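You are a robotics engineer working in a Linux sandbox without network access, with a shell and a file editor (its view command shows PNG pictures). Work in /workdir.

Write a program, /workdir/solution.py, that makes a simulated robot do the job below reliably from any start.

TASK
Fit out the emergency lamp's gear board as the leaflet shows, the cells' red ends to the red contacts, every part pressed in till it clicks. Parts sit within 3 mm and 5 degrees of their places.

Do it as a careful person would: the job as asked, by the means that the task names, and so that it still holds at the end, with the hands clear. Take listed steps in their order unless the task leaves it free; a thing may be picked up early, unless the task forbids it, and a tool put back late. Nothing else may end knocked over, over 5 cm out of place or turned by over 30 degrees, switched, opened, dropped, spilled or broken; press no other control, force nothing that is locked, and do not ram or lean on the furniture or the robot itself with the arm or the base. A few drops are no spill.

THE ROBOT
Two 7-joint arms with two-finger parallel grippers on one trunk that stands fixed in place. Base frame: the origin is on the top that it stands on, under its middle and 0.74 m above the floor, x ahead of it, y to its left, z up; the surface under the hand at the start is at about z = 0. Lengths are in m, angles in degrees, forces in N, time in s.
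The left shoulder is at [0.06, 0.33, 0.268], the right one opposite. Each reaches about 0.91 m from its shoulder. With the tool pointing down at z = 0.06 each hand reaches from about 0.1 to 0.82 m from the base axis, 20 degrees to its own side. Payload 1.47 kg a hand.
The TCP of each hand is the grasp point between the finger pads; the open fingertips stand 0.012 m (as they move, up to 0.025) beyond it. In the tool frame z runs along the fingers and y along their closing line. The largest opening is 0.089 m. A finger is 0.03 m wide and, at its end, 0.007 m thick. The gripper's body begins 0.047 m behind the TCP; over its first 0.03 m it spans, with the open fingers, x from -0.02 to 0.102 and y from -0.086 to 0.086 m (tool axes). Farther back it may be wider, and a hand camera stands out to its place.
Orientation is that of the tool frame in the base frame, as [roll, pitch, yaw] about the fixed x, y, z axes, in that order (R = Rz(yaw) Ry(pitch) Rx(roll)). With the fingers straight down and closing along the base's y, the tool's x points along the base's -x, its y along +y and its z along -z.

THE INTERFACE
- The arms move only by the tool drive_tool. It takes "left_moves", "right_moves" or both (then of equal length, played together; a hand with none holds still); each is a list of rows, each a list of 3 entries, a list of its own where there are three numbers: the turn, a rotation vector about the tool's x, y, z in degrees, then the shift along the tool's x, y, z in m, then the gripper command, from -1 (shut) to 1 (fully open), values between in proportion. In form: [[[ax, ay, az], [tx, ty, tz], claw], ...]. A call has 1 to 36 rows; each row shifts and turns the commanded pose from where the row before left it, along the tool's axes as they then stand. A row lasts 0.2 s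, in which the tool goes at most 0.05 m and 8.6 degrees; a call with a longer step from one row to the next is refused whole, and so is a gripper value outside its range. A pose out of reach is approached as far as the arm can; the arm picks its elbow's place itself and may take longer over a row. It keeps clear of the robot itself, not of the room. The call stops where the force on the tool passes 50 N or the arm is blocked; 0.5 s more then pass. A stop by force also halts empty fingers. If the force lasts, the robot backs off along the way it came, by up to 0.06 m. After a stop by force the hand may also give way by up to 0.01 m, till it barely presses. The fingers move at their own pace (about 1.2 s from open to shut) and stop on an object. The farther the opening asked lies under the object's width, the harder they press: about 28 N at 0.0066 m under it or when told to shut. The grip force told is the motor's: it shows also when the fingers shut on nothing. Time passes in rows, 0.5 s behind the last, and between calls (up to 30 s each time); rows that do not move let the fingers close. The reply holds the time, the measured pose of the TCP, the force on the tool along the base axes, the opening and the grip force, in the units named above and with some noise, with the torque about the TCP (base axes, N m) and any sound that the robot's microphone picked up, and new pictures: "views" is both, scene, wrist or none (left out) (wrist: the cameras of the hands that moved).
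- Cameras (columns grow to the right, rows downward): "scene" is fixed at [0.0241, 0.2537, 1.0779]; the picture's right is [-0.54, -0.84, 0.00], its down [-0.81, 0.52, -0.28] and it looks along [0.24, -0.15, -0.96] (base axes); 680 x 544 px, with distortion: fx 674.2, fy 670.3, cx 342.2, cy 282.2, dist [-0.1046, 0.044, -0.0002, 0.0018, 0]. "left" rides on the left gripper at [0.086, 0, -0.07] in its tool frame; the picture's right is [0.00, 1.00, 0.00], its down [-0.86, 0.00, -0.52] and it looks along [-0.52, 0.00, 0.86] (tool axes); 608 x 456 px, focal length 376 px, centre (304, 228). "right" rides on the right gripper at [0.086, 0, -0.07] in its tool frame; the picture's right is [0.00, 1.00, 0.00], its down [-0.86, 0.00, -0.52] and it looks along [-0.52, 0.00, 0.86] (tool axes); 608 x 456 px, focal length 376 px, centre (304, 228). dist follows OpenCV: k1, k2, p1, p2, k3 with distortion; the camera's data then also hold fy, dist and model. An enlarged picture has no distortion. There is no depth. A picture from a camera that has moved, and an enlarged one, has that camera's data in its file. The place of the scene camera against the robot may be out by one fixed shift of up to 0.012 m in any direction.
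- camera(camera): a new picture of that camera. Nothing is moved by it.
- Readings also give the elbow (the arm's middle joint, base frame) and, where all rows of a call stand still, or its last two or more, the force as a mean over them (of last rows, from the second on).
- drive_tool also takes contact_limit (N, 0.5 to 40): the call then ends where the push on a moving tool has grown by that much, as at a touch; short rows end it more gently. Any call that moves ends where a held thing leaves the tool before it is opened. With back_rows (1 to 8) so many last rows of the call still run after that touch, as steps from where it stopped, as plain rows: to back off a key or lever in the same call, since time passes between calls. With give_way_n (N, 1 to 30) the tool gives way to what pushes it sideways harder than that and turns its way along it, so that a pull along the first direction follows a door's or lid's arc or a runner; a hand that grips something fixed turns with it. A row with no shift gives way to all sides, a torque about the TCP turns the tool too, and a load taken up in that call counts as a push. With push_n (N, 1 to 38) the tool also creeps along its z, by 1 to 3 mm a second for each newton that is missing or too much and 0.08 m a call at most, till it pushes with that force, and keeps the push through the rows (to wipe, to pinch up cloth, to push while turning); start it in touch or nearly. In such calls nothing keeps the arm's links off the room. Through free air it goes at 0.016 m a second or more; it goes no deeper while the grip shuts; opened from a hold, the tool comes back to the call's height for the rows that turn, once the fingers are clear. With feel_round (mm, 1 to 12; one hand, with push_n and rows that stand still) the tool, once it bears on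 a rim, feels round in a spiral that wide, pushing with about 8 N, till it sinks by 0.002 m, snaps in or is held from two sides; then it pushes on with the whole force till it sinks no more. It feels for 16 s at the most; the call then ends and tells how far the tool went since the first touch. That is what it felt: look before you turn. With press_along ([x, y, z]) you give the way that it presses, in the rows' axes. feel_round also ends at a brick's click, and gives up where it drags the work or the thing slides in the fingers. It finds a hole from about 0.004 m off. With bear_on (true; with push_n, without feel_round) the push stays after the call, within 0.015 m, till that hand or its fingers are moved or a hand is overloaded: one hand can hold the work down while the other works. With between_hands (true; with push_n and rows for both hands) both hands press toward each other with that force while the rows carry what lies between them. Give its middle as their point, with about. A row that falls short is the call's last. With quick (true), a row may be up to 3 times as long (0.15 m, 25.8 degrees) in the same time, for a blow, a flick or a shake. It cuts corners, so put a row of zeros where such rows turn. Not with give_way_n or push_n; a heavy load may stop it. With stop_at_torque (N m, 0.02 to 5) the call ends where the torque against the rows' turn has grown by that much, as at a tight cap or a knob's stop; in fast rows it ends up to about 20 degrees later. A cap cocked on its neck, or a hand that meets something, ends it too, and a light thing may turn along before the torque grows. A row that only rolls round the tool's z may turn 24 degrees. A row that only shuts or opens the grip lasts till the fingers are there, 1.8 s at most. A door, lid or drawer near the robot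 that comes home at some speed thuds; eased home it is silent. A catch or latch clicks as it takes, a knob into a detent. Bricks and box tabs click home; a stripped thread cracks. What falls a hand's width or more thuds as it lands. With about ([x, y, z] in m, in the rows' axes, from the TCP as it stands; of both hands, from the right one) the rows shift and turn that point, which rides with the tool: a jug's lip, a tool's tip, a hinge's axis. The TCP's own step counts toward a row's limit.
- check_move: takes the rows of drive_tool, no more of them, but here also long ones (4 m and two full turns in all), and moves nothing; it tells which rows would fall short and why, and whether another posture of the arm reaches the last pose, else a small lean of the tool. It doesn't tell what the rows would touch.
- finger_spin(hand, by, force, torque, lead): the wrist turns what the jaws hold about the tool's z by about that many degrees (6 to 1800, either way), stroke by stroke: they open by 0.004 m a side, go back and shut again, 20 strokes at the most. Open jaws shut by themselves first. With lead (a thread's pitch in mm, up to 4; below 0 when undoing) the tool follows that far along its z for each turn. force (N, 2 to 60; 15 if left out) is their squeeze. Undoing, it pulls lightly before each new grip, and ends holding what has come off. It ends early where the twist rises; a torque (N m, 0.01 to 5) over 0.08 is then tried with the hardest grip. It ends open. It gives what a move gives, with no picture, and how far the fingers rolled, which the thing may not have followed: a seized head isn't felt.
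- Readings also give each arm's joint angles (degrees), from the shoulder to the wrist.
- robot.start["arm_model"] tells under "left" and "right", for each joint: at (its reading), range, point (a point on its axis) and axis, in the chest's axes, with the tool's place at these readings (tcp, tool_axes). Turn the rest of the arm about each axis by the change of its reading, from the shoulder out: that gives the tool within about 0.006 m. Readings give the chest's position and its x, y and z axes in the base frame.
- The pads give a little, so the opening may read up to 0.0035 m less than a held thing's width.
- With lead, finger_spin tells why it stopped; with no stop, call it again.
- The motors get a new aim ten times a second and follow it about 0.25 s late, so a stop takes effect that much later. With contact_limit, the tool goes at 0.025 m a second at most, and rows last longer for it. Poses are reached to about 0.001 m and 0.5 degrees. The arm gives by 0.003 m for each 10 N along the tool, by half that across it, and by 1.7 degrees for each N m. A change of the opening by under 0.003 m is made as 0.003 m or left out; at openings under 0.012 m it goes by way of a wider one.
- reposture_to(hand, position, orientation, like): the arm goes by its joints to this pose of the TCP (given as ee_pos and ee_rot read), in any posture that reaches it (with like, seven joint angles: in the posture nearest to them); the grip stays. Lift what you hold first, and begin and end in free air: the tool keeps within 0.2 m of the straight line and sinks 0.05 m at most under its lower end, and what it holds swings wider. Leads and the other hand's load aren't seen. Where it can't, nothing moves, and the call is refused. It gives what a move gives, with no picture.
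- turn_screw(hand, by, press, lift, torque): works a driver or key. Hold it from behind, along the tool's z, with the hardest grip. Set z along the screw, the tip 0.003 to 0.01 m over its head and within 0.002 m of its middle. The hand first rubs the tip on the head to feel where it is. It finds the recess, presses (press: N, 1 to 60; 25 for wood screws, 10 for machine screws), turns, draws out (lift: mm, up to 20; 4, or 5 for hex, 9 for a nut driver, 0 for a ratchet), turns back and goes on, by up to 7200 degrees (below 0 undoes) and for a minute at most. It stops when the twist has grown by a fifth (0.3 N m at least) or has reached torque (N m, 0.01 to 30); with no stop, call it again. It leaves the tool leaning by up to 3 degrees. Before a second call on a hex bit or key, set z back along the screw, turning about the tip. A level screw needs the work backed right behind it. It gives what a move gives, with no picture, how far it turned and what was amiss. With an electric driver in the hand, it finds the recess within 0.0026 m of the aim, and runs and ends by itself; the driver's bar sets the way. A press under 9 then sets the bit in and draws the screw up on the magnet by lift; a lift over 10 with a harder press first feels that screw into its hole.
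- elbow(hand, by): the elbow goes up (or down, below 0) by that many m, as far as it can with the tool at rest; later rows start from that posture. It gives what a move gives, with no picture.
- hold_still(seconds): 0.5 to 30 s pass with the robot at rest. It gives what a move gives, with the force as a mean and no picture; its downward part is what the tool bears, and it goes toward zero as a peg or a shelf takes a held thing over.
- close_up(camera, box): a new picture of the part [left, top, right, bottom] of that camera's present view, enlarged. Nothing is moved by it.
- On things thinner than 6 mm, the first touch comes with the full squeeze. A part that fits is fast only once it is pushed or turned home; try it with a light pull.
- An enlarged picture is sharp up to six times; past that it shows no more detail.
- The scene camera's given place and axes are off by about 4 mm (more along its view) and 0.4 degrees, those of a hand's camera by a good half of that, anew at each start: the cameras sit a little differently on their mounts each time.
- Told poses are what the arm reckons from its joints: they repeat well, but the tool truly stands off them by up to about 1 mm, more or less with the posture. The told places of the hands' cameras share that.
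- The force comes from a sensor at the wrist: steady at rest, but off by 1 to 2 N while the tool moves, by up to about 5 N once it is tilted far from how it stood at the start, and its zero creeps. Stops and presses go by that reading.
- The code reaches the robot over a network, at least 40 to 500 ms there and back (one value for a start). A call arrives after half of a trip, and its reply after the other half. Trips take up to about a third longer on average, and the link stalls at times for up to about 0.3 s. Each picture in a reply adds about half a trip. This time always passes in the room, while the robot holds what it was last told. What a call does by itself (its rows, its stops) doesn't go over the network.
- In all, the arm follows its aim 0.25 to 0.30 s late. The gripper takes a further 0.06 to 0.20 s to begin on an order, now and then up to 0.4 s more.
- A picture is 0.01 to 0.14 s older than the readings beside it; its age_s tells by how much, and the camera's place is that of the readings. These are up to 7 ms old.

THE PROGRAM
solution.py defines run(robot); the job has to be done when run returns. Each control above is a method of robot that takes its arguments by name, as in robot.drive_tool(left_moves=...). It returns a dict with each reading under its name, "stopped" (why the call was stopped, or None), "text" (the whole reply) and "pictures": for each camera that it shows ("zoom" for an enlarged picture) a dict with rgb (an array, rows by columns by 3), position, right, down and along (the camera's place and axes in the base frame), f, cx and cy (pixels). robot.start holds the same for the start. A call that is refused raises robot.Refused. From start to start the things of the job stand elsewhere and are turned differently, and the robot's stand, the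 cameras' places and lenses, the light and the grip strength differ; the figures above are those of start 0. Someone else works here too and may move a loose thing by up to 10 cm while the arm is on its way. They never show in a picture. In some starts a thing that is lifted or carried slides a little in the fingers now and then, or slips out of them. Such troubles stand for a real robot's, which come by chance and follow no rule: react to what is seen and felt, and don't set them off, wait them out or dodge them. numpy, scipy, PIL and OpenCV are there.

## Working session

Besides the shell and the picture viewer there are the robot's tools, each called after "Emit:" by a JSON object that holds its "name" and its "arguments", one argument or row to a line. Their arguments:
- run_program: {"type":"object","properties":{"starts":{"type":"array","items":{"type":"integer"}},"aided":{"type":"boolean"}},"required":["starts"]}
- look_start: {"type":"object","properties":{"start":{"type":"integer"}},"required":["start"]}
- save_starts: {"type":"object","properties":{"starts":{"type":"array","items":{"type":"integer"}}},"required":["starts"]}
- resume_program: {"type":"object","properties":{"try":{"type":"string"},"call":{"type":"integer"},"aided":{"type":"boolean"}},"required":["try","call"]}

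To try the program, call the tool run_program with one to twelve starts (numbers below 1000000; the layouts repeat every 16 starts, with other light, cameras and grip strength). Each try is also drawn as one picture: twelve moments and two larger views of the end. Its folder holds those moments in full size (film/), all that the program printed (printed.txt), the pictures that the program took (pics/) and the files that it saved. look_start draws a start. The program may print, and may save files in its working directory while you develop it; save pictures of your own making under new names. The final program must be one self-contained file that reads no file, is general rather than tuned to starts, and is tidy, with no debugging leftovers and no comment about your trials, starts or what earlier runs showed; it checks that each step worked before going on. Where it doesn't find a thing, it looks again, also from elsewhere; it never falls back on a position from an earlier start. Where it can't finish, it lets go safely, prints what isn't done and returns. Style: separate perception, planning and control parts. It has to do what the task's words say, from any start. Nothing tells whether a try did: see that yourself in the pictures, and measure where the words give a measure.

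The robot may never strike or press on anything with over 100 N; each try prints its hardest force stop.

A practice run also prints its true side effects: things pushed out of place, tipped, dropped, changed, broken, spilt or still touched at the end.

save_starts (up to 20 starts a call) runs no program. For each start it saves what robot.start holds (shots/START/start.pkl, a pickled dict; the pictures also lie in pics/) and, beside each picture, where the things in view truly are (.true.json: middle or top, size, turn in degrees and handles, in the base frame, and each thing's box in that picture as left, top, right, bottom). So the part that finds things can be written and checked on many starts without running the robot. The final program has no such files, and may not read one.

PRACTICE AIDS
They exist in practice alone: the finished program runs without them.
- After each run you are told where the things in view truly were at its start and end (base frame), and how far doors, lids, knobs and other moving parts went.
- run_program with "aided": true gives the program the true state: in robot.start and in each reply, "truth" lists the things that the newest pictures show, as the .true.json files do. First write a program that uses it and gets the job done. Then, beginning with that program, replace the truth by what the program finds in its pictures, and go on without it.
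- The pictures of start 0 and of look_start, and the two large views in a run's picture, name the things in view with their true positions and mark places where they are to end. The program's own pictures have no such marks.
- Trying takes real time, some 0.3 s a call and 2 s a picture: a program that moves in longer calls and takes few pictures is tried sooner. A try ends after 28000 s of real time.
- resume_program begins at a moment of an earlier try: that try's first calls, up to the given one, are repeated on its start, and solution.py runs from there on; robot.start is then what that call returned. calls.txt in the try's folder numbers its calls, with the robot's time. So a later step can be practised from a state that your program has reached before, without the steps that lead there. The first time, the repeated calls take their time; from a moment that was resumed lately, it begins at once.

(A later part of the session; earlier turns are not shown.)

Emit:
{"name": "run_program", "arguments": {
  "starts": [0,2,3,4,5,7],
  "aided": true
}}

```text
start 0: the program ran to its end; ended at 745 s after 532 calls; force stops 0; side effects: none; picture: runs/023_start0/film.png
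truly, at the start (base frame, m): gear board middle [0.282, 0.155, 0.022], turned -32.0 degrees; charger module middle [0.358, -0.206, 0.019], turned -83.0 degrees; plug-in relay middle [0.344, -0.092, 0.019], turned -82.0 degrees; plug-in relay middle [0.292, -0.239, 0.019], turned -84.0 degrees; mains fuse middle [0.277, -0.106, 0.016], turned -80.0 degrees; battery fuse middle [0.218, -0.186, 0.016], turned -86.0 degrees; narrow terminal block middle [0.225, -0.25, 0.015], turned -79.0 degrees; medium terminal block middle [0.283, -0.174, 0.015], turned -87.0 degrees; wide terminal block middle [0.207, -0.115, 0.015], turned -78.0 degrees; battery cell middle [0.527, 0.346, 0.009], turned 45.0 degrees; battery cell middle [0.463, 0.426, 0.009], turned -81.0 degrees; battery cell middle [0.197, 0.36, 0.011], turned -148.0 degrees; cell clamp bar middle [0.099, 0.486, 0.005], turned -109.0 degrees; test button cap middle [0.257, 0.527, 0.007], turned -151.0 degrees; leaflet middle [0.574, 0.082, 0.133], turned -87.0 degrees; cell rack middle [0.289, 0.353, 0.005], turned -93.0 degrees
truly, at the end (base frame, m): gear board middle [0.273, 0.147, 0.022], turned -30.0 degrees; charger module middle [0.305, 0.179, 0.026], turned -30.0 degrees; plug-in relay middle [0.383, 0.134, 0.026], turned -30.0 degrees; plug-in relay middle [0.351, 0.152, 0.026], turned -30.0 degrees; mains fuse middle [0.273, 0.147, 0.023], turned -30.0 degrees; battery fuse middle [0.316, 0.122, 0.023], turned -30.0 degrees; narrow terminal block middle [0.336, 0.062, 0.022], turned -30.0 degrees; medium terminal block middle [0.253, 0.109, 0.022], turned -30.0 degrees; wide terminal block middle [0.296, 0.085, 0.022], turned -30.0 degrees; battery cell middle [0.192, 0.158, 0.024], turned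 -30.0 degrees; battery cell middle [0.223, 0.211, 0.025], turned -30.0 degrees; battery cell middle [0.208, 0.185, 0.024], turned -30.0 degrees; cell clamp bar middle [0.208, 0.185, 0.038], turned 150.0 degrees; test button cap middle [0.357, 0.099, 0.025], turned 131.0 degrees
1  0.   0.4  0.2  0.6] True
9. The battery fuse is home.
   410 plan left [256. 526.   8.] [-47. -25.   2. 165.   1.  40.   8.] 2.3
   414 pick left [256.8 526.9   8.4] -71 0 0.79 lean 0 cost 0.8 True
   417 refit 0.76 [ 0.   0.9 -1.  -0.  -0.1 -0. ]
   417 rival 0.76 [ 0.2  0.6 -1.3 -0.1 -0.2 -0. ]
   422 refit 0.97 [ 0.1 -0.2 -0.1 -0.1 -0.1 -0. ]
   425 refit 0.84 [ 0.2 -0.1  0.  -0.1 -0.1 -0. ]
   425 rival 0.84 [ 0.2 -0.2 -0.1 -0.4 -0.3 -0. ]
   425 board 0.97 [ 0.3  0.1  0.   0.  -0.  -0. ]
   427 touch [ 0.9  0.3 -2.   0.1 -0.3  0. ] [0.1 0.6 0.5]
   434 top 1.5
   437 press 0.2 [-1.8  1.7 12. ] 0
   440 check 1.0 [-0.4 -0.2  0.2 -0.  -0.2  0. ] True
10. The button cap is home.
   440 plan left [ 282. -174.   16.] [ 66.  25.  -0. 108.   1.  48. -22.] 1.5
   443 pick left [ 282.1 -174.4   15.5] -87 0 0.91 lean 0 cost -0.4 True
   446 refit 1.0 [ 0.1  0.3 -0.2  0.  -0.5 -0.2]
   451 refit 0.67 [-0.1 -0.1  0.1  0.   0.  -0. ]
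   451 rival 0.67 [-0.5 -0.1 -0.2 -0.1  0.8 -0.1]
   454 refit 0.97 [ 0. -0. -0. -0. -0. -0.]
   454 board 0.97 [ 0.2  0.3 -0.   0.   0.   0. ]
   456 touch [-0.1  0.3 -1.9 -0.3  0.1  0.1] [0.2 0.5 0.3]
   463 top 1.0
   467 press 1.2 [-1.2  2.2 17.6] 1
   470 check 0.85 [-0.  -0.1 -0.1  0.3 -0.1  1.2] True
11. The medium terminal block is home.
   470 plan left [ 206. -115.   16.] [ 73.  11.  -1. 128.   0.  41.  -6.] 1.3
   473 pick left [ 206.4 -115.2   15.4] 102 1 0.96 lean 0 cost -0.7 True
   476 refit 0.99 [-0.2 -0.  -0.1 -0.3  0.8 -0.1]
   480 refit 0.9 [-0.3  0.1 -0.9 -0.  -0.2 -0. ]
   483 refit 0.9 [ 0.1  0.  -0.2  0.  -0.  -0. ]
   483 board 0.99 [0.2 0.2 0.  0.  0.  0. ]
   485 touch [ 0.1  0.4 -2.2  0.1  0.1  0.1] [0.7 0.5 0. ]
   492 top 1.3
   496 press 1.5 [-1.7  1.8 16.9] 1
   499 check 0.84 [-0.1  0.  -0.   0.1  0.1  0.7] True
12. The wide terminal block is home.
   499 plan left [ 223. -250.   15.] [75. 34. -0. 93. -0. 53. -4.] 1.4
   503 pick left [ 223.4 -250.4   15.5] 101 0 0.98 lean 0 cost -0.6 True
   506 refit 0.97 [-0.  -0.3 -0.3  0.3  0.3 -0.4]
   511 refit 0.69 [-0.4  0.1 -0.4 -0.  -0.8  0. ]
   511 rival 0.69 [-0.4  0.1 -0.4 -0.  -0.9  0. ]
   514 refit 0.75 [-0.   0.  -0.   0.   0.2 -0. ]
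   514 rival 0.75 [ 0.1  0.  -0.2  0.   0.   0. ]
   514 board 0.9 [ 0.2 -0.1 -0.1  0.   0.  -0.1]
   516 touch [ 0.4 -0.1 -2.6 -0.2 -0.1  0.2] [0.  0.8 0.4]
   523 top 1.2
   527 press 1.5 [-1.4  1.2 14.8] 1
   530 check 0.97 [-0.2 -0.1 -0.   0.1 -0.   0.2] True
13. The narrow terminal block is home.
real 1017 cpu 38

start 2: the program ran to its end; ended at 762 s after 494 calls; force stops 0; side effects: none; picture: runs/023_start2/film.png
truly, at the start (base frame, m): gear board middle [0.214, 0.065, 0.022], turned 135.0 degrees; charger module middle [0.355, -0.317, 0.019], turned -82.0 degrees; plug-in relay middle [0.338, -0.203, 0.019], turned -81.0 degrees; plug-in relay middle [0.289, -0.351, 0.019], turned -83.0 degrees; mains fuse middle [0.272, -0.218, 0.016], turned -79.0 degrees; battery fuse middle [0.215, -0.299, 0.016], turned -85.0 degrees; medium terminal block middle [0.28, -0.286, 0.015], turned -86.0 degrees; wide terminal block middle [0.203, -0.228, 0.015], turned -77.0 degrees; battery cell middle [0.434, 0.069, 0.009], turned -62.0 degrees; battery cell middle [0.483, 0.322, 0.009], turned 75.0 degrees; battery cell middle [0.459, 0.202, 0.009], turned 133.0 degrees; cell clamp bar middle [0.241, 0.524, 0.005], turned 53.0 degrees; test button cap middle [0.308, 0.41, 0.007], turned 15.0 degrees; cell rack middle [0.322, 0.312, 0.005], turned -93.0 degrees; leaflet middle [0.607, -0.009, 0.133], turned -92.0 degrees; component tray middle [0.279, -0.282, 0.006], turned -82.0 degrees
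truly, at the end (base frame, m): gear board middle [0.212, 0.065, 0.022], turned 136.0 degrees; charger module middle [0.173, 0.042, 0.026], turned -44.0 degrees; plug-in relay middle [0.109, 0.105, 0.026], turned -43.0 degrees; plug-in relay middle [0.135, 0.08, 0.026], turned -44.0 degrees; mains fuse middle [0.212, 0.065, 0.023], turned -44.0 degrees; battery fuse middle [0.176, 0.1, 0.023], turned -44.0 degrees; narrow terminal block middle [0.172, 0.163, 0.022], turned -43.0 degrees; medium terminal block middle [0.24, 0.097, 0.022], turned -44.0 degrees; wide terminal block middle [0.205, 0.131, 0.022], turned -44.0 degrees; battery cell middle [0.244, -0.01, 0.024], turned 136.0 degrees; battery cell middle [0.266, 0.013, 0.024], turned 136.0 degrees; battery cell middle [0.287, 0.035, 0.024], turned 136.0 degrees; cell clamp bar middle [0.266, 0.013, 0.038], turned -44.0 degrees; test button cap middle [0.142, 0.132, 0.024], turned -67.0 degrees
. 412.   8.] [-19. -29.   1. 168.   0.  41.  24.] 2.5
   363 pick left [310.9 412.    7.8] -82 0 0.8 lean 0 cost 0.9 True
   366 refit 0.81 [-0.2  0.1 -0.4  0.  -0.1 -0. ]
   366 rival 0.83 [-0.1 -0.  -0.5  0.  -0.2 -0.1]
   371 refit 0.93 [ 0.3 -0.1  0.3 -0.  -0.   0. ]
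   374 refit 0.73 [ 0.   0.  -0.  -0.1 -0.  -0. ]
   374 rival 0.74 [ 0.   0.1 -0.  -0.3 -0.2  0. ]
   374 board 0.94 [ 0.1 -0.4  0.1 -0.   0.  -0. ]
   376 touch [ 0.4  0.3 -1.9 -0.1 -0.1 -0. ] [0.2 0.8 0.8]
   383 top 1.0
   386 press 1.0 [-2.3  1.7 12.9] 0
   389 check 1.0 [ 0.  -0.   0.2 -0.   0.2  0. ] True
10. The button cap is home.
   389 plan right [ 279. -289.   15.] [ 10. -41.  -0. 175.   0.  46. -84.] 1.6
   395 pick right [ 279.6 -286.4   14.7] 93 1 0.99 lean 0 cost -0.5 True
   398 refit 1.0 [ 0.2 -0.1  0.4  0.7 -0.   0.5]
   403 refit 0.79 [ 0.1 -0.1  0.   0.1 -0.1  0. ]
   403 rival 0.79 [ 0.3 -0.1  0.2  0.4 -0.3  0.1]
   406 refit 0.95 [0.1 0.  0.2 0.1 0.2 0.1]
   406 board 0.95 [ 0.  -0.2  0.   0.   0.   0. ]
   408 touch [-0.1  0.4 -1.1 -0.2  0.1  0.1] [0.3 0.  1. ]
   415 top 1.3
   420 press 1.5 [-0.8 -1.  17.9] 1
   423 check 0.97 [-0.  -0.  -0.1  0.1  0.1 -0.8] True
11. The medium terminal block is home.
   423 plan left [ 202. -228.   15.] [ 77.  29.  -2. 101.   1.  51.  -2.] 2.2
   429 pick left [ 202.4 -231.9   14.8] 103 0 0.94 lean 0 cost 0.2 True
   432 refit 1.0 [ 0.1 -0.4  0.7  0.1  0.7  0. ]
   437 board lost 0.58 0.48583087735207436
   437 refit 0.72 [ 0.1  0.3  0.2 -0.1 -0.3 -0. ]
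   437 rival 0.73 [ 4.8  0.4 -3.7 -0.1 -3.1 -0. ]
   440 refit 0.99 [-0.1  0.  -0.   0.   0.4 -0. ]
   440 board 0.91 [-0.2 -0.3 -0.1  0.1  0.1  0. ]
   442 touch [-0.4  0.1 -4.2  0.2  0.2  0.1] [-0.5  0.3 -0.5]
   444 wiggled [-1.1  0.3 -2.3  0.2  0.5 -0. ] [ 1.5 -1.6 -1.4]
   451 top 1.2
   455 press 1.5 [-1.9  2.8 19.9] 1
   458 check 0.93 [ 0.1  0.1 -0.  -0.2 -0.   0.1] True
12. The wide terminal block is home.
   458 plan right [ 221. -367.   15.] [  8. -63. -48. 176. -31.  68.  76.] 3.8
   464 pick right [ 221.9 -363.4   15.7] 102 0 0.94 lean -15 cost 1.9 True
   467 refit 1.0 [ 0.1 -0.  -0.6  0.1  0.5  0.1]
   472 refit 0.86 [ 0.1 -0.   0.1 -0.1 -0.7  0. ]
   475 refit 0.94 [-0.1  0.  -0.1 -0.1  0.6  0. ]
   475 board 0.92 [ 0.4 -0.1  0.1 -0.   0.1  0.1]
   477 touch [-0.2 -0.2 -1.7  0.1  0.  -0.1] [ 0.7 -0.3  0.7]
   484 top 0.9
   489 press 1.6 [-0.3 -1.1 16.6] 1
   492 check 0.96 [ 0.2 -0.  -0.1 -0.1 -0.   1.1] True
13. The narrow terminal block is home.
real 994 cpu 36

start 3: the program ran to its end; ended at 197 s after 117 calls; force stops 0; side effects: none; picture: runs/023_start3/film.png
truly, at the start (base frame, m): gear board middle [0.278, -0.071, 0.022], turned 116.0 degrees; charger module middle [0.326, -0.474, 0.019], turned -115.0 degrees; plug-in relay middle [0.374, -0.37, 0.019], turned -114.0 degrees; plug-in relay middle [0.252, -0.468, 0.019], turned -116.0 degrees; mains fuse middle [0.31, -0.347, 0.016], turned -112.0 degrees; battery fuse middle [0.218, -0.384, 0.016], turned -118.0 degrees; narrow terminal block middle [0.189, -0.441, 0.015], turned -111.0 degrees; medium terminal block middle [0.279, -0.408, 0.015], turned -119.0 degrees; wide terminal block middle [0.246, -0.318, 0.015], turned -110.0 degrees; battery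 cell middle [0.26, 0.169, 0.013], turned -24.0 degrees; battery cell middle [0.132, 0.229, 0.009], turned -143.0 degrees; battery cell middle [0.423, 0.13, 0.009], turned 178.0 degrees; cell clamp bar middle [0.333, 0.254, 0.005], turned -86.0 degrees; test button cap middle [0.07, 0.068, 0.007], turned 157.0 degrees; leaflet middle [0.587, -0.078, 0.133], turned -87.0 degrees; cell rack middle [0.302, 0.172, 0.005], turned -92.0 degrees
truly, at the end (base frame, m): gear board middle [0.278, -0.071, 0.022], turned 116.0 degrees; charger module middle [0.326, -0.474, 0.019], turned -115.0 degrees; plug-in relay middle [0.374, -0.37, 0.019], turned -114.0 degrees; plug-in relay middle [0.252, -0.468, 0.019], turned -116.0 degrees; mains fuse middle [0.31, -0.347, 0.016], turned -112.0 degrees; battery fuse middle [0.218, -0.384, 0.016], turned -118.0 degrees; narrow terminal block middle [0.189, -0.441, 0.015], turned -111.0 degrees; medium terminal block middle [0.279, -0.408, 0.015], turned -119.0 degrees; wide terminal block middle [0.246, -0.318, 0.015], turned -110.0 degrees; battery cell middle [0.282, -0.152, 0.024], turned 116.0 degrees; battery cell middle [0.132, 0.229, 0.009], turned -143.0 degrees; battery cell middle [0.338, -0.125, 0.024], turned 116.0 degrees; cell clamp bar middle [0.333, 0.254, 0.005], turned -86.0 degrees; test button cap middle [0.07, 0.068, 0.007], turned 157.0 degrees
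]
   79 touch [ 0.   0.3 -6.5 -0.   0.2 -0. ] [-0.3 -0.4  2.1]
   86 top 6.0
   91 press 6.7 [0.5 0.4 9.9] 1
   94 check 0.95 [ 0.3 -0.1  0.1  0.   0.1  0.2] True
2. The cell is home.
   94 plan right [133. 229.  10.] [67. 39. 13. 83.  1. 70. 41.] 6.4
   98 pick right [132.2 229.3   8.9] -142 0 0.85 lean -30 cost 5.8 True
   101 refit 0.94 [ 0.5  0.1 -0.1  0.  -0.  -0.2]
Setback with the cell: the fingers closed to 0.0 mm, not to 18.3 mm.
   103 at
   103 plan right [132. 229.   9.] [65. 52. 15. 63.  7. 90. 38.] 5.7
Setback with the cell: the right arm refused a move: it found no way there; nothing moved.
   105 at
   105 plan right [132. 229.   9.] [65. 52. 15. 63.  7. 90. 38.] 5.7
Setback with the cell: the right arm refused a move: it found no way there; nothing moved.
   106 at
   106 plan right [132. 229.   9.] [65. 52. 15. 63.  7. 90. 38.] 5.7
Setback with the cell: the right arm refused a move: it found no way there; nothing moved.
   107 at
   107 plan right [132. 229.   9.] [65. 52. 15. 63.  7. 90. 38.] 5.7
Setback with the cell: the right arm refused a move: it found no way there; nothing moved.
   108 at
   108 plan right [132. 229.   9.] [65. 52. 15. 63.  7. 90. 38.] 5.7
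Setback with the cell: the right arm refused a move: it found no way there; nothing moved.
   109 at
   109 plan right [132. 229.   9.] [65. 52. 15. 63.  7. 90. 38.] 5.7
Setback with the cell: the right arm refused a move: it found no way there; nothing moved.
   110 at
   110 plan right [132. 229.   9.] [65. 52. 15. 63.  7. 90. 38.] 5.7
Setback with the cell: the right arm refused a move: it found no way there; nothing moved.
   111 at
   111 plan right [132. 229.   9.] [65. 52. 15. 63.  7. 90. 38.] 5.7
Setback with the cell: the right arm refused a move: it found no way there; nothing moved.
   112 at
   112 plan right [132. 229.   9.] [65. 52. 15. 63.  7. 90. 38.] 5.7
Setback with the cell: the right arm refused a move: it found no way there; nothing moved.
   113 at
   113 plan right [132. 229.   9.] [65. 52. 15. 63.  7. 90. 38.] 5.7
Setback with the cell: the right arm refused a move: it found no way there; nothing moved.
   114 at
   114 plan right [132. 229.   9.] [65. 52. 15. 63.  7. 90. 38.] 5.7
Setback with the cell: the right arm refused a move: it found no way there; nothing moved.
   115 at
Not done: cell, clamp bar, charger module, relay, relay, mains fuse, battery fuse, button cap, medium terminal block, wide terminal block, narrow terminal block
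real 218 cpu 50

start 4: the program ran to its end; ended at 384 s after 250 calls; force stops 0; side effects: none; picture: runs/023_start4/film.png
truly, at the start (base frame, m): gear board middle [0.341, 0.061, 0.022], turned -89.0 degrees; charger module middle [0.335, -0.299, 0.019], turned -102.0 degrees; plug-in relay middle [0.359, -0.186, 0.019], turned -101.0 degrees; plug-in relay middle [0.261, -0.308, 0.019], turned -104.0 degrees; mains fuse middle [0.291, -0.178, 0.016], turned -100.0 degrees; battery fuse middle [0.21, -0.234, 0.016], turned -105.0 degrees; narrow terminal block middle [0.194, -0.296, 0.015], turned -98.0 degrees; medium terminal block middle [0.275, -0.244, 0.015], turned -107.0 degrees; wide terminal block middle [0.223, -0.163, 0.015], turned -97.0 degrees; battery cell middle [0.158, 0.038, 0.009], turned 90.0 degrees; battery cell middle [0.463, 0.267, 0.009], turned 9.0 degrees; battery cell middle [0.461, 0.426, 0.009], turned 19.0 degrees; cell clamp bar middle [0.271, 0.375, 0.005], turned -61.0 degrees; test button cap middle [0.146, 0.313, 0.007], turned 6.0 degrees; leaflet middle [0.594, -0.074, 0.133], turned -90.0 degrees; component tray middle [0.276, -0.24, 0.006], turned -102.0 degrees
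truly, at the end (base frame, m): gear board middle [0.341, 0.061, 0.022], turned -89.0 degrees; charger module middle [0.2, 0.175, 0.015], turned 91.0 degrees; plug-in relay middle [0.359, -0.186, 0.019], turned -101.0 degrees; plug-in relay middle [0.261, -0.308, 0.019], turned -104.0 degrees; mains fuse middle [0.291, -0.178, 0.016], turned -100.0 degrees; battery fuse middle [0.21, -0.234, 0.016], turned -105.0 degrees; narrow terminal block middle [0.194, -0.296, 0.015], turned -98.0 degrees; medium terminal block middle [0.275, -0.244, 0.015], turned -107.0 degrees; wide terminal block middle [0.223, -0.163, 0.015], turned -97.0 degrees; battery cell middle [0.339, 0.136, 0.024], turned -89.0 degrees; battery cell middle [0.308, 0.136, 0.024], turned -89.0 degrees; battery cell middle [0.37, 0.137, 0.024], turned -89.0 degrees; cell clamp bar middle [0.325, 0.137, 0.043], turned -88.0 degrees; test button cap middle [0.146, 0.313, 0.007], turned 6.0 degrees
lse
Setback with the clamp bar: it has not clicked.
   180 at
   184 top 4.9
   192 press 0.3 [-1.8  2.4 41. ] 0
   195 check 0.65 [-0.5  1.1  0.2 -0.  -0.2  1.2] False
4. The clamp bar is home.
   200 search right []
Setback with the charger module: the right arm refused a move: it found no way there; nothing moved.
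   201 at
Setback with the charger module: the right arm refused a move: it found no way there; nothing moved.
   202 at
Setback with the charger module: the right arm refused a move: it found no way there; nothing moved.
   203 at
Setback with the charger module: the right arm refused a move: it found no way there; nothing moved.
   204 at
Setback with the charger module: the right arm refused a move: it found no way there; nothing moved.
   205 at
Setback with the charger module: the right arm refused a move: it found no way there; nothing moved.
   206 at
   210 search right [('char', 1.0), ('char', 0.5)]
   210 plan right [ 337. -299.   12.] [  3. -25.   4. 165.   0.  39. 110.] 1.3
   219 mount [-0.4  0.2 -6.  -0.1  0.2  0.1]
   224 pick right [ 334.6 -298.5   19.2] -102 0 0.96 lean 0 cost -0.3 True
   227 refit 0.96 [ 0.  -0.1  0.3  0.1 -0.1 -0. ]
   232 board lost 0.42 0.6540084388185654
   232 refit 1.0 [-0.2 -0.2  0.4 -0.1 -0.  -0.2]
Setback with the charger module: the board has moved.
   232 at
   242 search right [('char', 0.5), ('char', 0.4)]
   242 plan right [ 103. -294.   18.] [ 83. -66. -51. 176. -33.  94.  32.] 9.6
Setback with the charger module: the right arm refused a move: it found no way there; nothing moved.
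   244 at
   244 plan right [ 103. -294.   18.] [ 83. -66. -51. 176. -33.  94.  32.] 9.3
Setback with the charger module: the right arm refused a move: it found no way there; nothing moved.
   245 at
   245 plan right [ 103. -294.   18.] [ 83. -66. -51. 176. -33.  94.  32.] 9.3
Setback with the charger module: the right arm refused a move: it found no way there; nothing moved.
   246 at
   246 plan right [ 103. -294.   18.] [ 83. -66. -51. 176. -33.  94.  32.] 9.3
Setback with the charger module: the right arm refused a move: it found no way there; nothing moved.
   247 at
   247 plan right [ 103. -294.   18.] [ 83. -66. -51. 176. -33.  94.  32.] 9.3
Setback with the charger module: the right arm refused a move: it found no way there; nothing moved.
   248 at
Not done: charger module, relay, relay, mains fuse, battery fuse, button cap, medium terminal block, wide terminal block, narrow terminal block
real 489 cpu 46

start 5: the program ran to its end; ended at 1250 s after 711 calls; force stops 0; side effects: none; picture: runs/023_start5/film.png
truly, at the start (base frame, m): gear board middle [0.258, -0.061, 0.022], turned 82.0 degrees; charger module middle [0.334, -0.387, 0.019], turned -78.0 degrees; plug-in relay middle [0.31, -0.274, 0.019], turned -77.0 degrees; plug-in relay middle [0.27, -0.426, 0.019], turned -80.0 degrees; mains fuse middle [0.245, -0.294, 0.016], turned -76.0 degrees; battery fuse middle [0.193, -0.378, 0.016], turned -81.0 degrees; narrow terminal block middle [0.204, -0.441, 0.015], turned -74.0 degrees; medium terminal block middle [0.257, -0.361, 0.015], turned -83.0 degrees; wide terminal block middle [0.176, -0.308, 0.015], turned -73.0 degrees; battery cell middle [0.42, 0.024, 0.009], turned 80.0 degrees; battery cell middle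 [0.477, 0.306, 0.009], turned 162.0 degrees; battery cell middle [0.21, 0.137, 0.011], turned -4.0 degrees; cell clamp bar middle [0.209, 0.275, 0.005], turned -59.0 degrees; test button cap middle [0.443, 0.088, 0.007], turned 176.0 degrees; leaflet middle [0.586, 0.016, 0.133], turned -85.0 degrees; reflector cup middle [0.337, -0.89, 0.021], turned -90.0 degrees
truly, at the end (base frame, m): gear board middle [0.256, -0.06, 0.022], turned 81.0 degrees; charger module middle [0.215, -0.042, 0.026], turned -99.0 degrees; plug-in relay middle [0.15, 0.05, 0.015], turned 127.0 degrees; plug-in relay middle [0.223, 0.012, 0.027], turned 81.0 degrees; mains fuse middle [0.245, -0.294, 0.016], turned -76.0 degrees; battery fuse middle [0.193, -0.378, 0.016], turned -81.0 degrees; narrow terminal block middle [0.204, -0.441, 0.015], turned -74.0 degrees; medium terminal block middle [0.257, -0.361, 0.015], turned -83.0 degrees; wide terminal block middle [0.176, -0.308, 0.015], turned -73.0 degrees; battery cell middle [0.274, -0.139, 0.024], turned 81.0 degrees; battery cell middle [0.213, -0.129, 0.024], turned 81.0 degrees; battery cell middle [0.243, -0.134, 0.024], turned 81.0 degrees; cell clamp bar middle [0.243, -0.134, 0.038], turned -99.0 degrees; test button cap middle [0.443, 0.088, 0.007], turned 176.0 degrees
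 refit 0.77 [ 0.  -0.  -0.  -0.  -0.8  0. ]
   629 rival 0.77 [ 0.1 -0.  -0.  -0.  -0.9 -0. ]
   632 refit 1.0 [-0.1  0.   0.1  0.   0.9  0. ]
   632 board 0.96 [-0.1  0.2  0.4  0.2  0.1 -0. ]
   634 touch [ -0.4  -0.2 -31.4  -0.1  -0.4  -0.2] [ 0.4 -0.3  1.4]
   636 refit 0.77 [ 0.1 -0.  -0.1  0.  -0.8 -0. ]
   636 rival 0.77 [ 0.1 -0.  -0.1 -0.  -1.  -0. ]
   639 refit 1.0 [-0.1  0.   0.1 -0.   0.8  0. ]
   639 board 0.97 [0.1 0.1 0.3 0.2 0.1 0. ]
   641 touch [ -0.5   0.  -31.4  -0.1  -0.4  -0.1] [ 0.6 -0.3  1.4]
   642 felt [ -0.7  -2.7 -31.2  -0.4  -0.3   1.5]
   644 refit 0.89 [ 0.1 -0.  -0.1 -0.  -0.9 -0. ]
   647 refit 0.89 [ 0.   0.   0.1 -0.   0.6  0. ]
   647 board 0.95 [-0.2  0.   0.2  0.2  0.1 -0. ]
   649 touch [ -1.5  -2.4 -31.5  -0.   -0.6  -1.6] [ 0.3 -0.4  1.4]
   650 felt [ -2.2   0.1 -31.2  -0.1  -0.2  -2.3]
Setback with the relay: it doesn't go into its seat.
   651 at
   657 plan right [ 399. -101.   15.] [ 30.   1.   3. 141.   0.  38. -49.] -0.5
   660 pick right [ 399.3 -101.2   13.7] 83 1 0.89 lean 0 cost -0.5 True
   663 refit 0.99 [ 0.2 -0.1  0.6  0.3  0.2 -0. ]
   667 refit 0.93 [-0.  -0.1  0.2  0.1  0.6 -0. ]
   670 refit 1.0 [ 0.1  0.   0.1  0.1 -0.2  0. ]
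   670 board 0.97 [ 0.1  0.1  0.4  0.1  0.1 -0. ]
   672 touch [  0.4  -0.1 -30.6  -0.1   0.4  -0.1] [ 0.5 -0.2  1.5]
   674 refit 0.89 [ 0.1  0.   0.2 -0.   0.1 -0. ]
   677 refit 1.0 [ 0.1  0.  -0.   0.  -0.1  0. ]
   677 board 0.96 [ 0.1 -0.3  0.5  0.2  0.1 -0. ]
   679 touch [  0.9  -0.3 -30.8  -0.    0.4  -0.2] [ 0.3 -0.3  1.6]
   681 refit 0.94 [ 0.2 -0.   0.2 -0.  -0.4 -0. ]
   684 refit 1.0 [-0.1  0.  -0.1  0.   0.4  0. ]
   684 board 0.97 [-0.1  0.1  0.2  0.2  0.1 -0. ]
   686 touch [  1.1   0.4 -30.9   0.   -0.2  -0.2] [ 0.4 -0.2  1.3]
   688 refit 0.94 [ 0.1  0.   0.2 -0.   0.2 -0. ]
   691 refit 1.0 [ 0.   0.   0.  -0.   0.2 -0. ]
   691 board 0.97 [ 0.5  0.1  0.4  0.2  0.1 -0. ]
   693 touch [  0.2   0.2 -31.   -0.   -0.   -0.1] [ 0.5 -0.3  1.2]
   694 felt [ -0.2  -2.4 -30.9  -0.6   0.2   1.2]
   696 refit 0.98 [-0.  -0.  -0.1 -0.1  0.3  0. ]
   699 refit 0.98 [ 0.1  0.   0.2  0.  -0.3  0.1]
   699 board 0.98 [ 0.3 -0.   0.2  0.2  0.1 -0. ]
   701 touch [ -1.3  -2.  -31.2   0.2   0.2  -1.1] [ 0.1 -0.1  1.2]
   702 felt [ -3.6  -2.9 -31.3   0.1   0.5  -0.7]
Setback with the relay: it doesn't go into its seat.
   703 at
Not done: relay, relay, mains fuse, battery fuse, button cap, medium terminal block, wide terminal block, narrow terminal block
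real 1780 cpu 88

start 7: the program ran to its end; ended at 307 s after 135 calls; force stops 0; side effects: none; picture: runs/023_start7/film.png
truly, at the start (base frame, m): gear board middle [0.337, -0.028, 0.022], turned -10.0 degrees; charger module middle [0.357, -0.405, 0.019], turned -106.0 degrees; plug-in relay middle [0.389, -0.294, 0.019], turned -105.0 degrees; plug-in relay middle [0.283, -0.409, 0.019], turned -108.0 degrees; mains fuse middle [0.322, -0.281, 0.016], turned -104.0 degrees; battery fuse middle [0.237, -0.331, 0.016], turned -109.0 degrees; narrow terminal block middle [0.217, -0.392, 0.015], turned -102.0 degrees; medium terminal block middle [0.301, -0.346, 0.015], turned -111.0 degrees; wide terminal block middle [0.255, -0.262, 0.015], turned -101.0 degrees; battery cell middle [0.097, 0.13, 0.009], turned -141.0 degrees; battery cell middle [0.319, 0.329, 0.009], turned 3.0 degrees; battery cell middle [0.16, 0.224, 0.009], turned 45.0 degrees; cell clamp bar middle [0.342, 0.432, 0.005], turned 119.0 degrees; test button cap middle [0.171, 0.021, 0.007], turned 148.0 degrees; cell rack middle [0.31, 0.165, 0.005], turned -90.0 degrees; leaflet middle [0.599, -0.081, 0.133], turned -88.0 degrees
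truly, at the end (base frame, m): gear board middle [0.337, -0.028, 0.022], turned -10.0 degrees; charger module middle [0.357, -0.405, 0.019], turned -106.0 degrees; plug-in relay middle [0.389, -0.294, 0.019], turned -105.0 degrees; plug-in relay middle [0.283, -0.409, 0.019], turned -108.0 degrees; mains fuse middle [0.322, -0.281, 0.016], turned -104.0 degrees; battery fuse middle [0.237, -0.331, 0.016], turned -109.0 degrees; narrow terminal block middle [0.217, -0.392, 0.015], turned -102.0 degrees; medium terminal block middle [0.301, -0.346, 0.015], turned -111.0 degrees; wide terminal block middle [0.255, -0.262, 0.015], turned -101.0 degrees; battery cell middle [0.264, 0.028, 0.031], turned -34.0 degrees; battery cell middle [0.319, 0.329, 0.009], turned 3.0 degrees; battery cell middle [0.156, 0.228, 0.009], turned 45.0 degrees; cell clamp bar middle [0.342, 0.432, 0.005], turned 119.0 degrees; test button cap middle [0.171, 0.021, 0.007], turned 148.0 degrees
True
   64 refit 0.94 [-0.1 -0.1 -0.1 -0.2 -0.2 -0.1]
Setback with the cell: the fingers closed to 0.0 mm, not to 18.3 mm.
   66 at
   66 plan right [159. 224.   9.] [68. 38. 12. 86.  1. 71. 32.] 4.4
   69 pick right [159.4 223.3   8.4] 45 1 0.92 lean -15 cost 4.1 False
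   72 refit 0.96 [-0.1  0.2  0.1 -0.2 -0.1 -0.1]
Setback with the cell: the fingers closed to 0.0 mm, not to 18.3 mm.
   74 at
   74 plan right [159. 223.   8.] [67. 37. 13. 87.  1. 70. 33.] 4.7
   77 pick right [155.6 227.5   8.8] 45 1 0.91 lean -15 cost 4.2 False
   80 refit 0.96 [-0.2 -0.  -0.1 -0.3 -0.1 -0. ]
Setback with the cell: the fingers closed to 0.0 mm, not to 18.3 mm.
   82 at
   82 plan right [156. 227.   9.] [67. 39. 13. 83.  0. 71. 33.] 4.4
   85 pick right [155.3 227.3   8.6] 45 1 0.89 lean -30 cost 5.1 True
   88 refit 0.96 [-0.1 -0.   0.1 -0.2 -0.  -0.1]
Setback with the cell: the fingers closed to 0.0 mm, not to 18.3 mm.
   90 at
   90 plan right [155. 227.   9.] [67. 39. 13. 83.  0. 71. 33.] 4.8
   93 pick right [155.1 227.4   8.5] 45 1 0.93 lean -15 cost 4.5 False
   96 refit 0.95 [-0.2 -0.1  0.1 -0.1 -0.  -0.1]
Setback with the cell: the fingers closed to 0.0 mm, not to 18.3 mm.
   98 at
   98 plan right [155. 227.   9.] [  65.   39.   15.   85.   -1.   71. -146.] 6.6
   102 pick right [155.6 227.9   9.9] 45 1 0.91 lean 15 cost 4.7 False
   105 refit 0.98 [-0.1  0.2 -0.3 -0.  -0.3 -0. ]
Setback with the cell: the fingers closed to 0.0 mm, not to 18.3 mm.
   107 at
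   107 plan right [156. 228.  10.] [  64.   40.   18.   82.   -3.   72. -145.] 4.9
   110 pick right [155.7 228.3   9. ] 44 1 0.9 lean 15 cost 4.9 False
   113 refit 0.96 [-0.4 -0.4  0.2 -0.  -0.5  0. ]
Setback with the cell: the fingers closed to 0.0 mm, not to 18.3 mm.
   115 at
   115 plan right [156. 228.   9.] [  63.   42.   19.   80.   -4.   73. -145.] 5.2
   118 pick right [155.6 228.2   9.3] 45 1 0.96 lean 15 cost 5.1 False
   121 refit 0.91 [-0.3 -0.3 -0.2 -0.  -0.3 -0. ]
Setback with the cell: the fingers closed to 0.0 mm, not to 18.3 mm.
   123 at
   123 plan right [156. 228.   9.] [68. 41. 12. 81.  1. 73. 33.] 6.5
   127 pick right [155.4 227.3   8.6] 45 1 0.9 lean -15 cost 4.9 False
   130 refit 0.95 [-0.1  0.  -0.1 -0.1 -0.1 -0. ]
Setback with the cell: the fingers closed to 0.0 mm, not to 18.3 mm.
   132 at
Not done: cell, cell, cell, clamp bar, charger module, relay, relay, mains fuse, battery fuse, button cap, medium terminal block, wide terminal block, narrow terminal block
real 322 cpu 76
```

```bash
cd /workdir; head -62 runs/023_start7/printed.txt | cut -c1-160; echo; head -40 runs/023_start3/printed.txt | cut -c1-160
```

```text
version v021343
   6 search left [('cell', 0.9), ('cell', 0.5)]
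   8 search left [('cell', 0.9), ('cell', 0.5)]
   8 plan right [100. 128.   9.] [ 79.  12.   3. 126.  -0.  43.  50.] 4.7
   16 board lost 0.34 0.9823880597014926
   19 mount [-3.2 -0.1  0.3 -0.  -0.1 -0. ]
   24 pick right [ 97.1 130.6   9.8] -141 1 0.88 lean 0 cost 2.1 True
   27 refit 0.98 [ 0.4  0.3 -0.6  0.4 -0.5  0. ]
   30 stopped stopped (right hand): the held thing left the tool; the commanded pose is now the measured one 0.0
Setback with the cell: it slipped out of the fingers.
   30 at
   30 plan right [162. 223.  10.] [  66.   39.   14.   84.    0.   72. -148.] 4.8
   34 plan right [150.  95.  11.] [ 79.  10.  -2. 128.   1.  44.  10.] 2.6
   38 pick right [151.9  97.3   9.3] -113 1 0.86 lean 0 cost 0.8 True
   41 refit 0.97 [ 0.4 -0.1 -0.4 -0.   0.  -0.1]
   44 stopped stopped (right hand): the held thing left the tool; the commanded pose is now the measured one 0.0
Setback with the cell: it slipped out of the fingers.
   44 at
   44 plan right [159. 224.  10.] [67. 38. 12. 85.  1. 71. 33.] 6.4
   48 plan right [181. 104.   9.] [ 73.  12.   2. 126.  -1.  42.  -6.] 2.7
   51 pick right [182.1 105.6   9.5] -98 0 0.86 lean 0 cost 0.8 True
   54 refit 0.96 [ 0.4 -0.  -0.5 -0.1 -0.2 -0. ]
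   57 stopped stopped (right hand): the held thing left the tool; the commanded pose is now the measured one 0.0
Setback with the cell: it slipped out of the fingers.
   57 at
   57 plan right [159. 224.   8.] [67. 38. 12. 86.  1. 71. 33.] 5.1
   61 pick right [159.3 223.5   8.5] 45 1 0.91 lean -30 cost 4.7 True
   64 refit 0.94 [-0.1 -0.1 -0.1 -0.2 -0.2 -0.1]
Setback with the cell: the fingers closed to 0.0 mm, not to 18.3 mm.
   66 at
   66 plan right [159. 224.   9.] [68. 38. 12. 86.  1. 71. 32.] 4.4
   69 pick right [159.4 223.3   8.4] 45 1 0.92 lean -15 cost 4.1 False
   72 refit 0.96 [-0.1  0.2  0.1 -0.2 -0.1 -0.1]
Setback with the cell: the fingers closed to 0.0 mm, not to 18.3 mm.
   74 at
   74 plan right [159. 223.   8.] [67. 37. 13. 87.  1. 70. 33.] 4.7
   77 pick right [155.6 227.5   8.8] 45 1 0.91 lean -15 cost 4.2 False
   80 refit 0.96 [-0.2 -0.  -0.1 -0.3 -0.1 -0. ]
Setback with the cell: the fingers closed to 0.0 mm, not to 18.3 mm.
   82 at
   82 plan right [156. 227.   9.] [67. 39. 13. 83.  0. 71. 33.] 4.4
   85 pick right [155.3 227.3   8.6] 45 1 0.89 lean -30 cost 5.1 True
   88 refit 0.96 [-0.1 -0.   0.1 -0.2 -0.  -0.1]
Setback with the cell: the fingers closed to 0.0 mm, not to 18.3 mm.
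   90 at
   90 plan right [155. 227.   9.] [67. 39. 13. 83.  0. 71. 33.] 4.8
   93 pick right [155.1 227.4   8.5] 45 1 0.93 lean -15 cost 4.5 False
   96 refit 0.95 [-0.2 -0.1  0.1 -0.1 -0.  -0.1]
Setback with the cell: the fingers closed to 0.0 mm, not to 18.3 mm.
   98 at
   98 plan right [155. 227.   9.] [  65.   39.   15.   85.   -1.   71. -146.] 6.6
   102 pick right [155.6 227.9   9.9] 45 1 0.91 lean 15 cost 4.7 False
   105 refit 0.98 [-0.1  0.2 -0.3 -0.  -0.3 -0. ]
Setback with the cell: the fingers closed to 0.0 mm, not to 18.3 mm.
   107 at
   107 plan right [156. 228.  10.] [  64.   40.   18.   82.   -3.   72. -145.] 4.9
   110 pick right [155.7 228.3   9. ] 44 1 0.9 lean 15 cost 4.9 False
   113 refit 0.96 [-0.4 -0.4  0.2 -0.  -0.5  0. ]
Setback with the cell: the fingers closed to 0.0 mm, not to 18.3 mm.
   115 at
   115 plan right [156. 228.   9.] [  63.   42.   19.   80.   -4.   73. -145.] 5.2
   118 pick right [155.6 228.2   9.3] 45 1 0.96 lean 15 cost 5.1 False

version v021343
   4 search left [('cell', 0.9)]
   4 plan left [423. 132.  12.] [ 26.   5.   1. 135.  -0.  39.  26.] 3.8
   13 mount [-0.6 -2.2  3.4 -0.2  0.1  0. ]
   17 pick left [422.8 129.7   8.9] 178 0 0.85 lean 0 cost 2.1 True
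Setback with the cell: the fingers met something on their way down.
   19 at
   19 plan right [258. 177.  10.] [ 70.  24.   0. 109.   2.  47.  92.] 2.9
   31 mount [0.9 2.2 0.3 0.1 0.1 0. ]
   34 pick right [259.7 169.   12.5] -24 2 0.88 lean 0 cost 1.0 True
   37 refit 0.96 [ 0.1 -0.2 -0.   0.1 -0.5 -0. ]
   42 refit 1.0 [ 0.4  0.2 -0.1 -0.  -0.2  0.2]
   45 refit 1.0 [ 0.  -0.   0.1 -0.   0.1  0. ]
   45 board 0.97 [ 0.1  0.1  0.1 -0.   0.   0. ]
   47 touch [-0.1 -0.2 -6.7 -0.   0.1 -0.1] [-0.1 -0.4  0.7]
   54 top 5.7
   59 press 6.7 [ 0.2 -1.1 10.4] 1
   62 check 0.95 [0.3 0.1 0.1 0.  0.2 0.2] True
1. The cell is home.
   62 plan right [423. 130.   9.] [  49.   33.    1.   94.   -1.   53. -128.] 4.3
   66 pick right [423.1 129.7   8.9] 178 1 0.93 lean 0 cost 2.2 True
   69 refit 0.98 [ 0.1  0.1 -0.2  0.  -0.2 -0. ]
   74 refit 1.0 [ 0.   0.1 -0.1  0.  -0.3  0. ]
   77 refit 0.96 [ 0. -0.  0.  0. -0.  0.]
   77 board 0.93 [ 0.1  0.4  0.  -0.   0.   0. ]
   79 touch [ 0.   0.3 -6.5 -0.   0.2 -0. ] [-0.3 -0.4  2.1]
   86 top 6.0
   91 press 6.7 [0.5 0.4 9.9] 1
   94 check 0.95 [ 0.3 -0.1  0.1  0.   0.1  0.2] True
2. The cell is home.
   94 plan right [133. 229.  10.] [67. 39. 13. 83.  1. 70. 41.] 6.4
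   98 pick right [132.2 229.3   8.9] -142 0 0.85 lean -30 cost 5.8 True
   101 refit 0.94 [ 0.5  0.1 -0.1  0.  -0.  -0.2]
Setback with the cell: the fingers closed to 0.0 mm, not to 18.3 mm.
   103 at
   103 plan right [132. 229.   9.] [65. 52. 15. 63.  7. 90. 38.] 5.7
Setback with the cell: the right arm refused a move: it found no way there; nothing moved.
   105 at
   105 plan right [132. 229.   9.] [65. 52. 15. 63.  7. 90. 38.] 5.7
Setback with the cell: the right arm refused a move: it found no way there; nothing moved.
```

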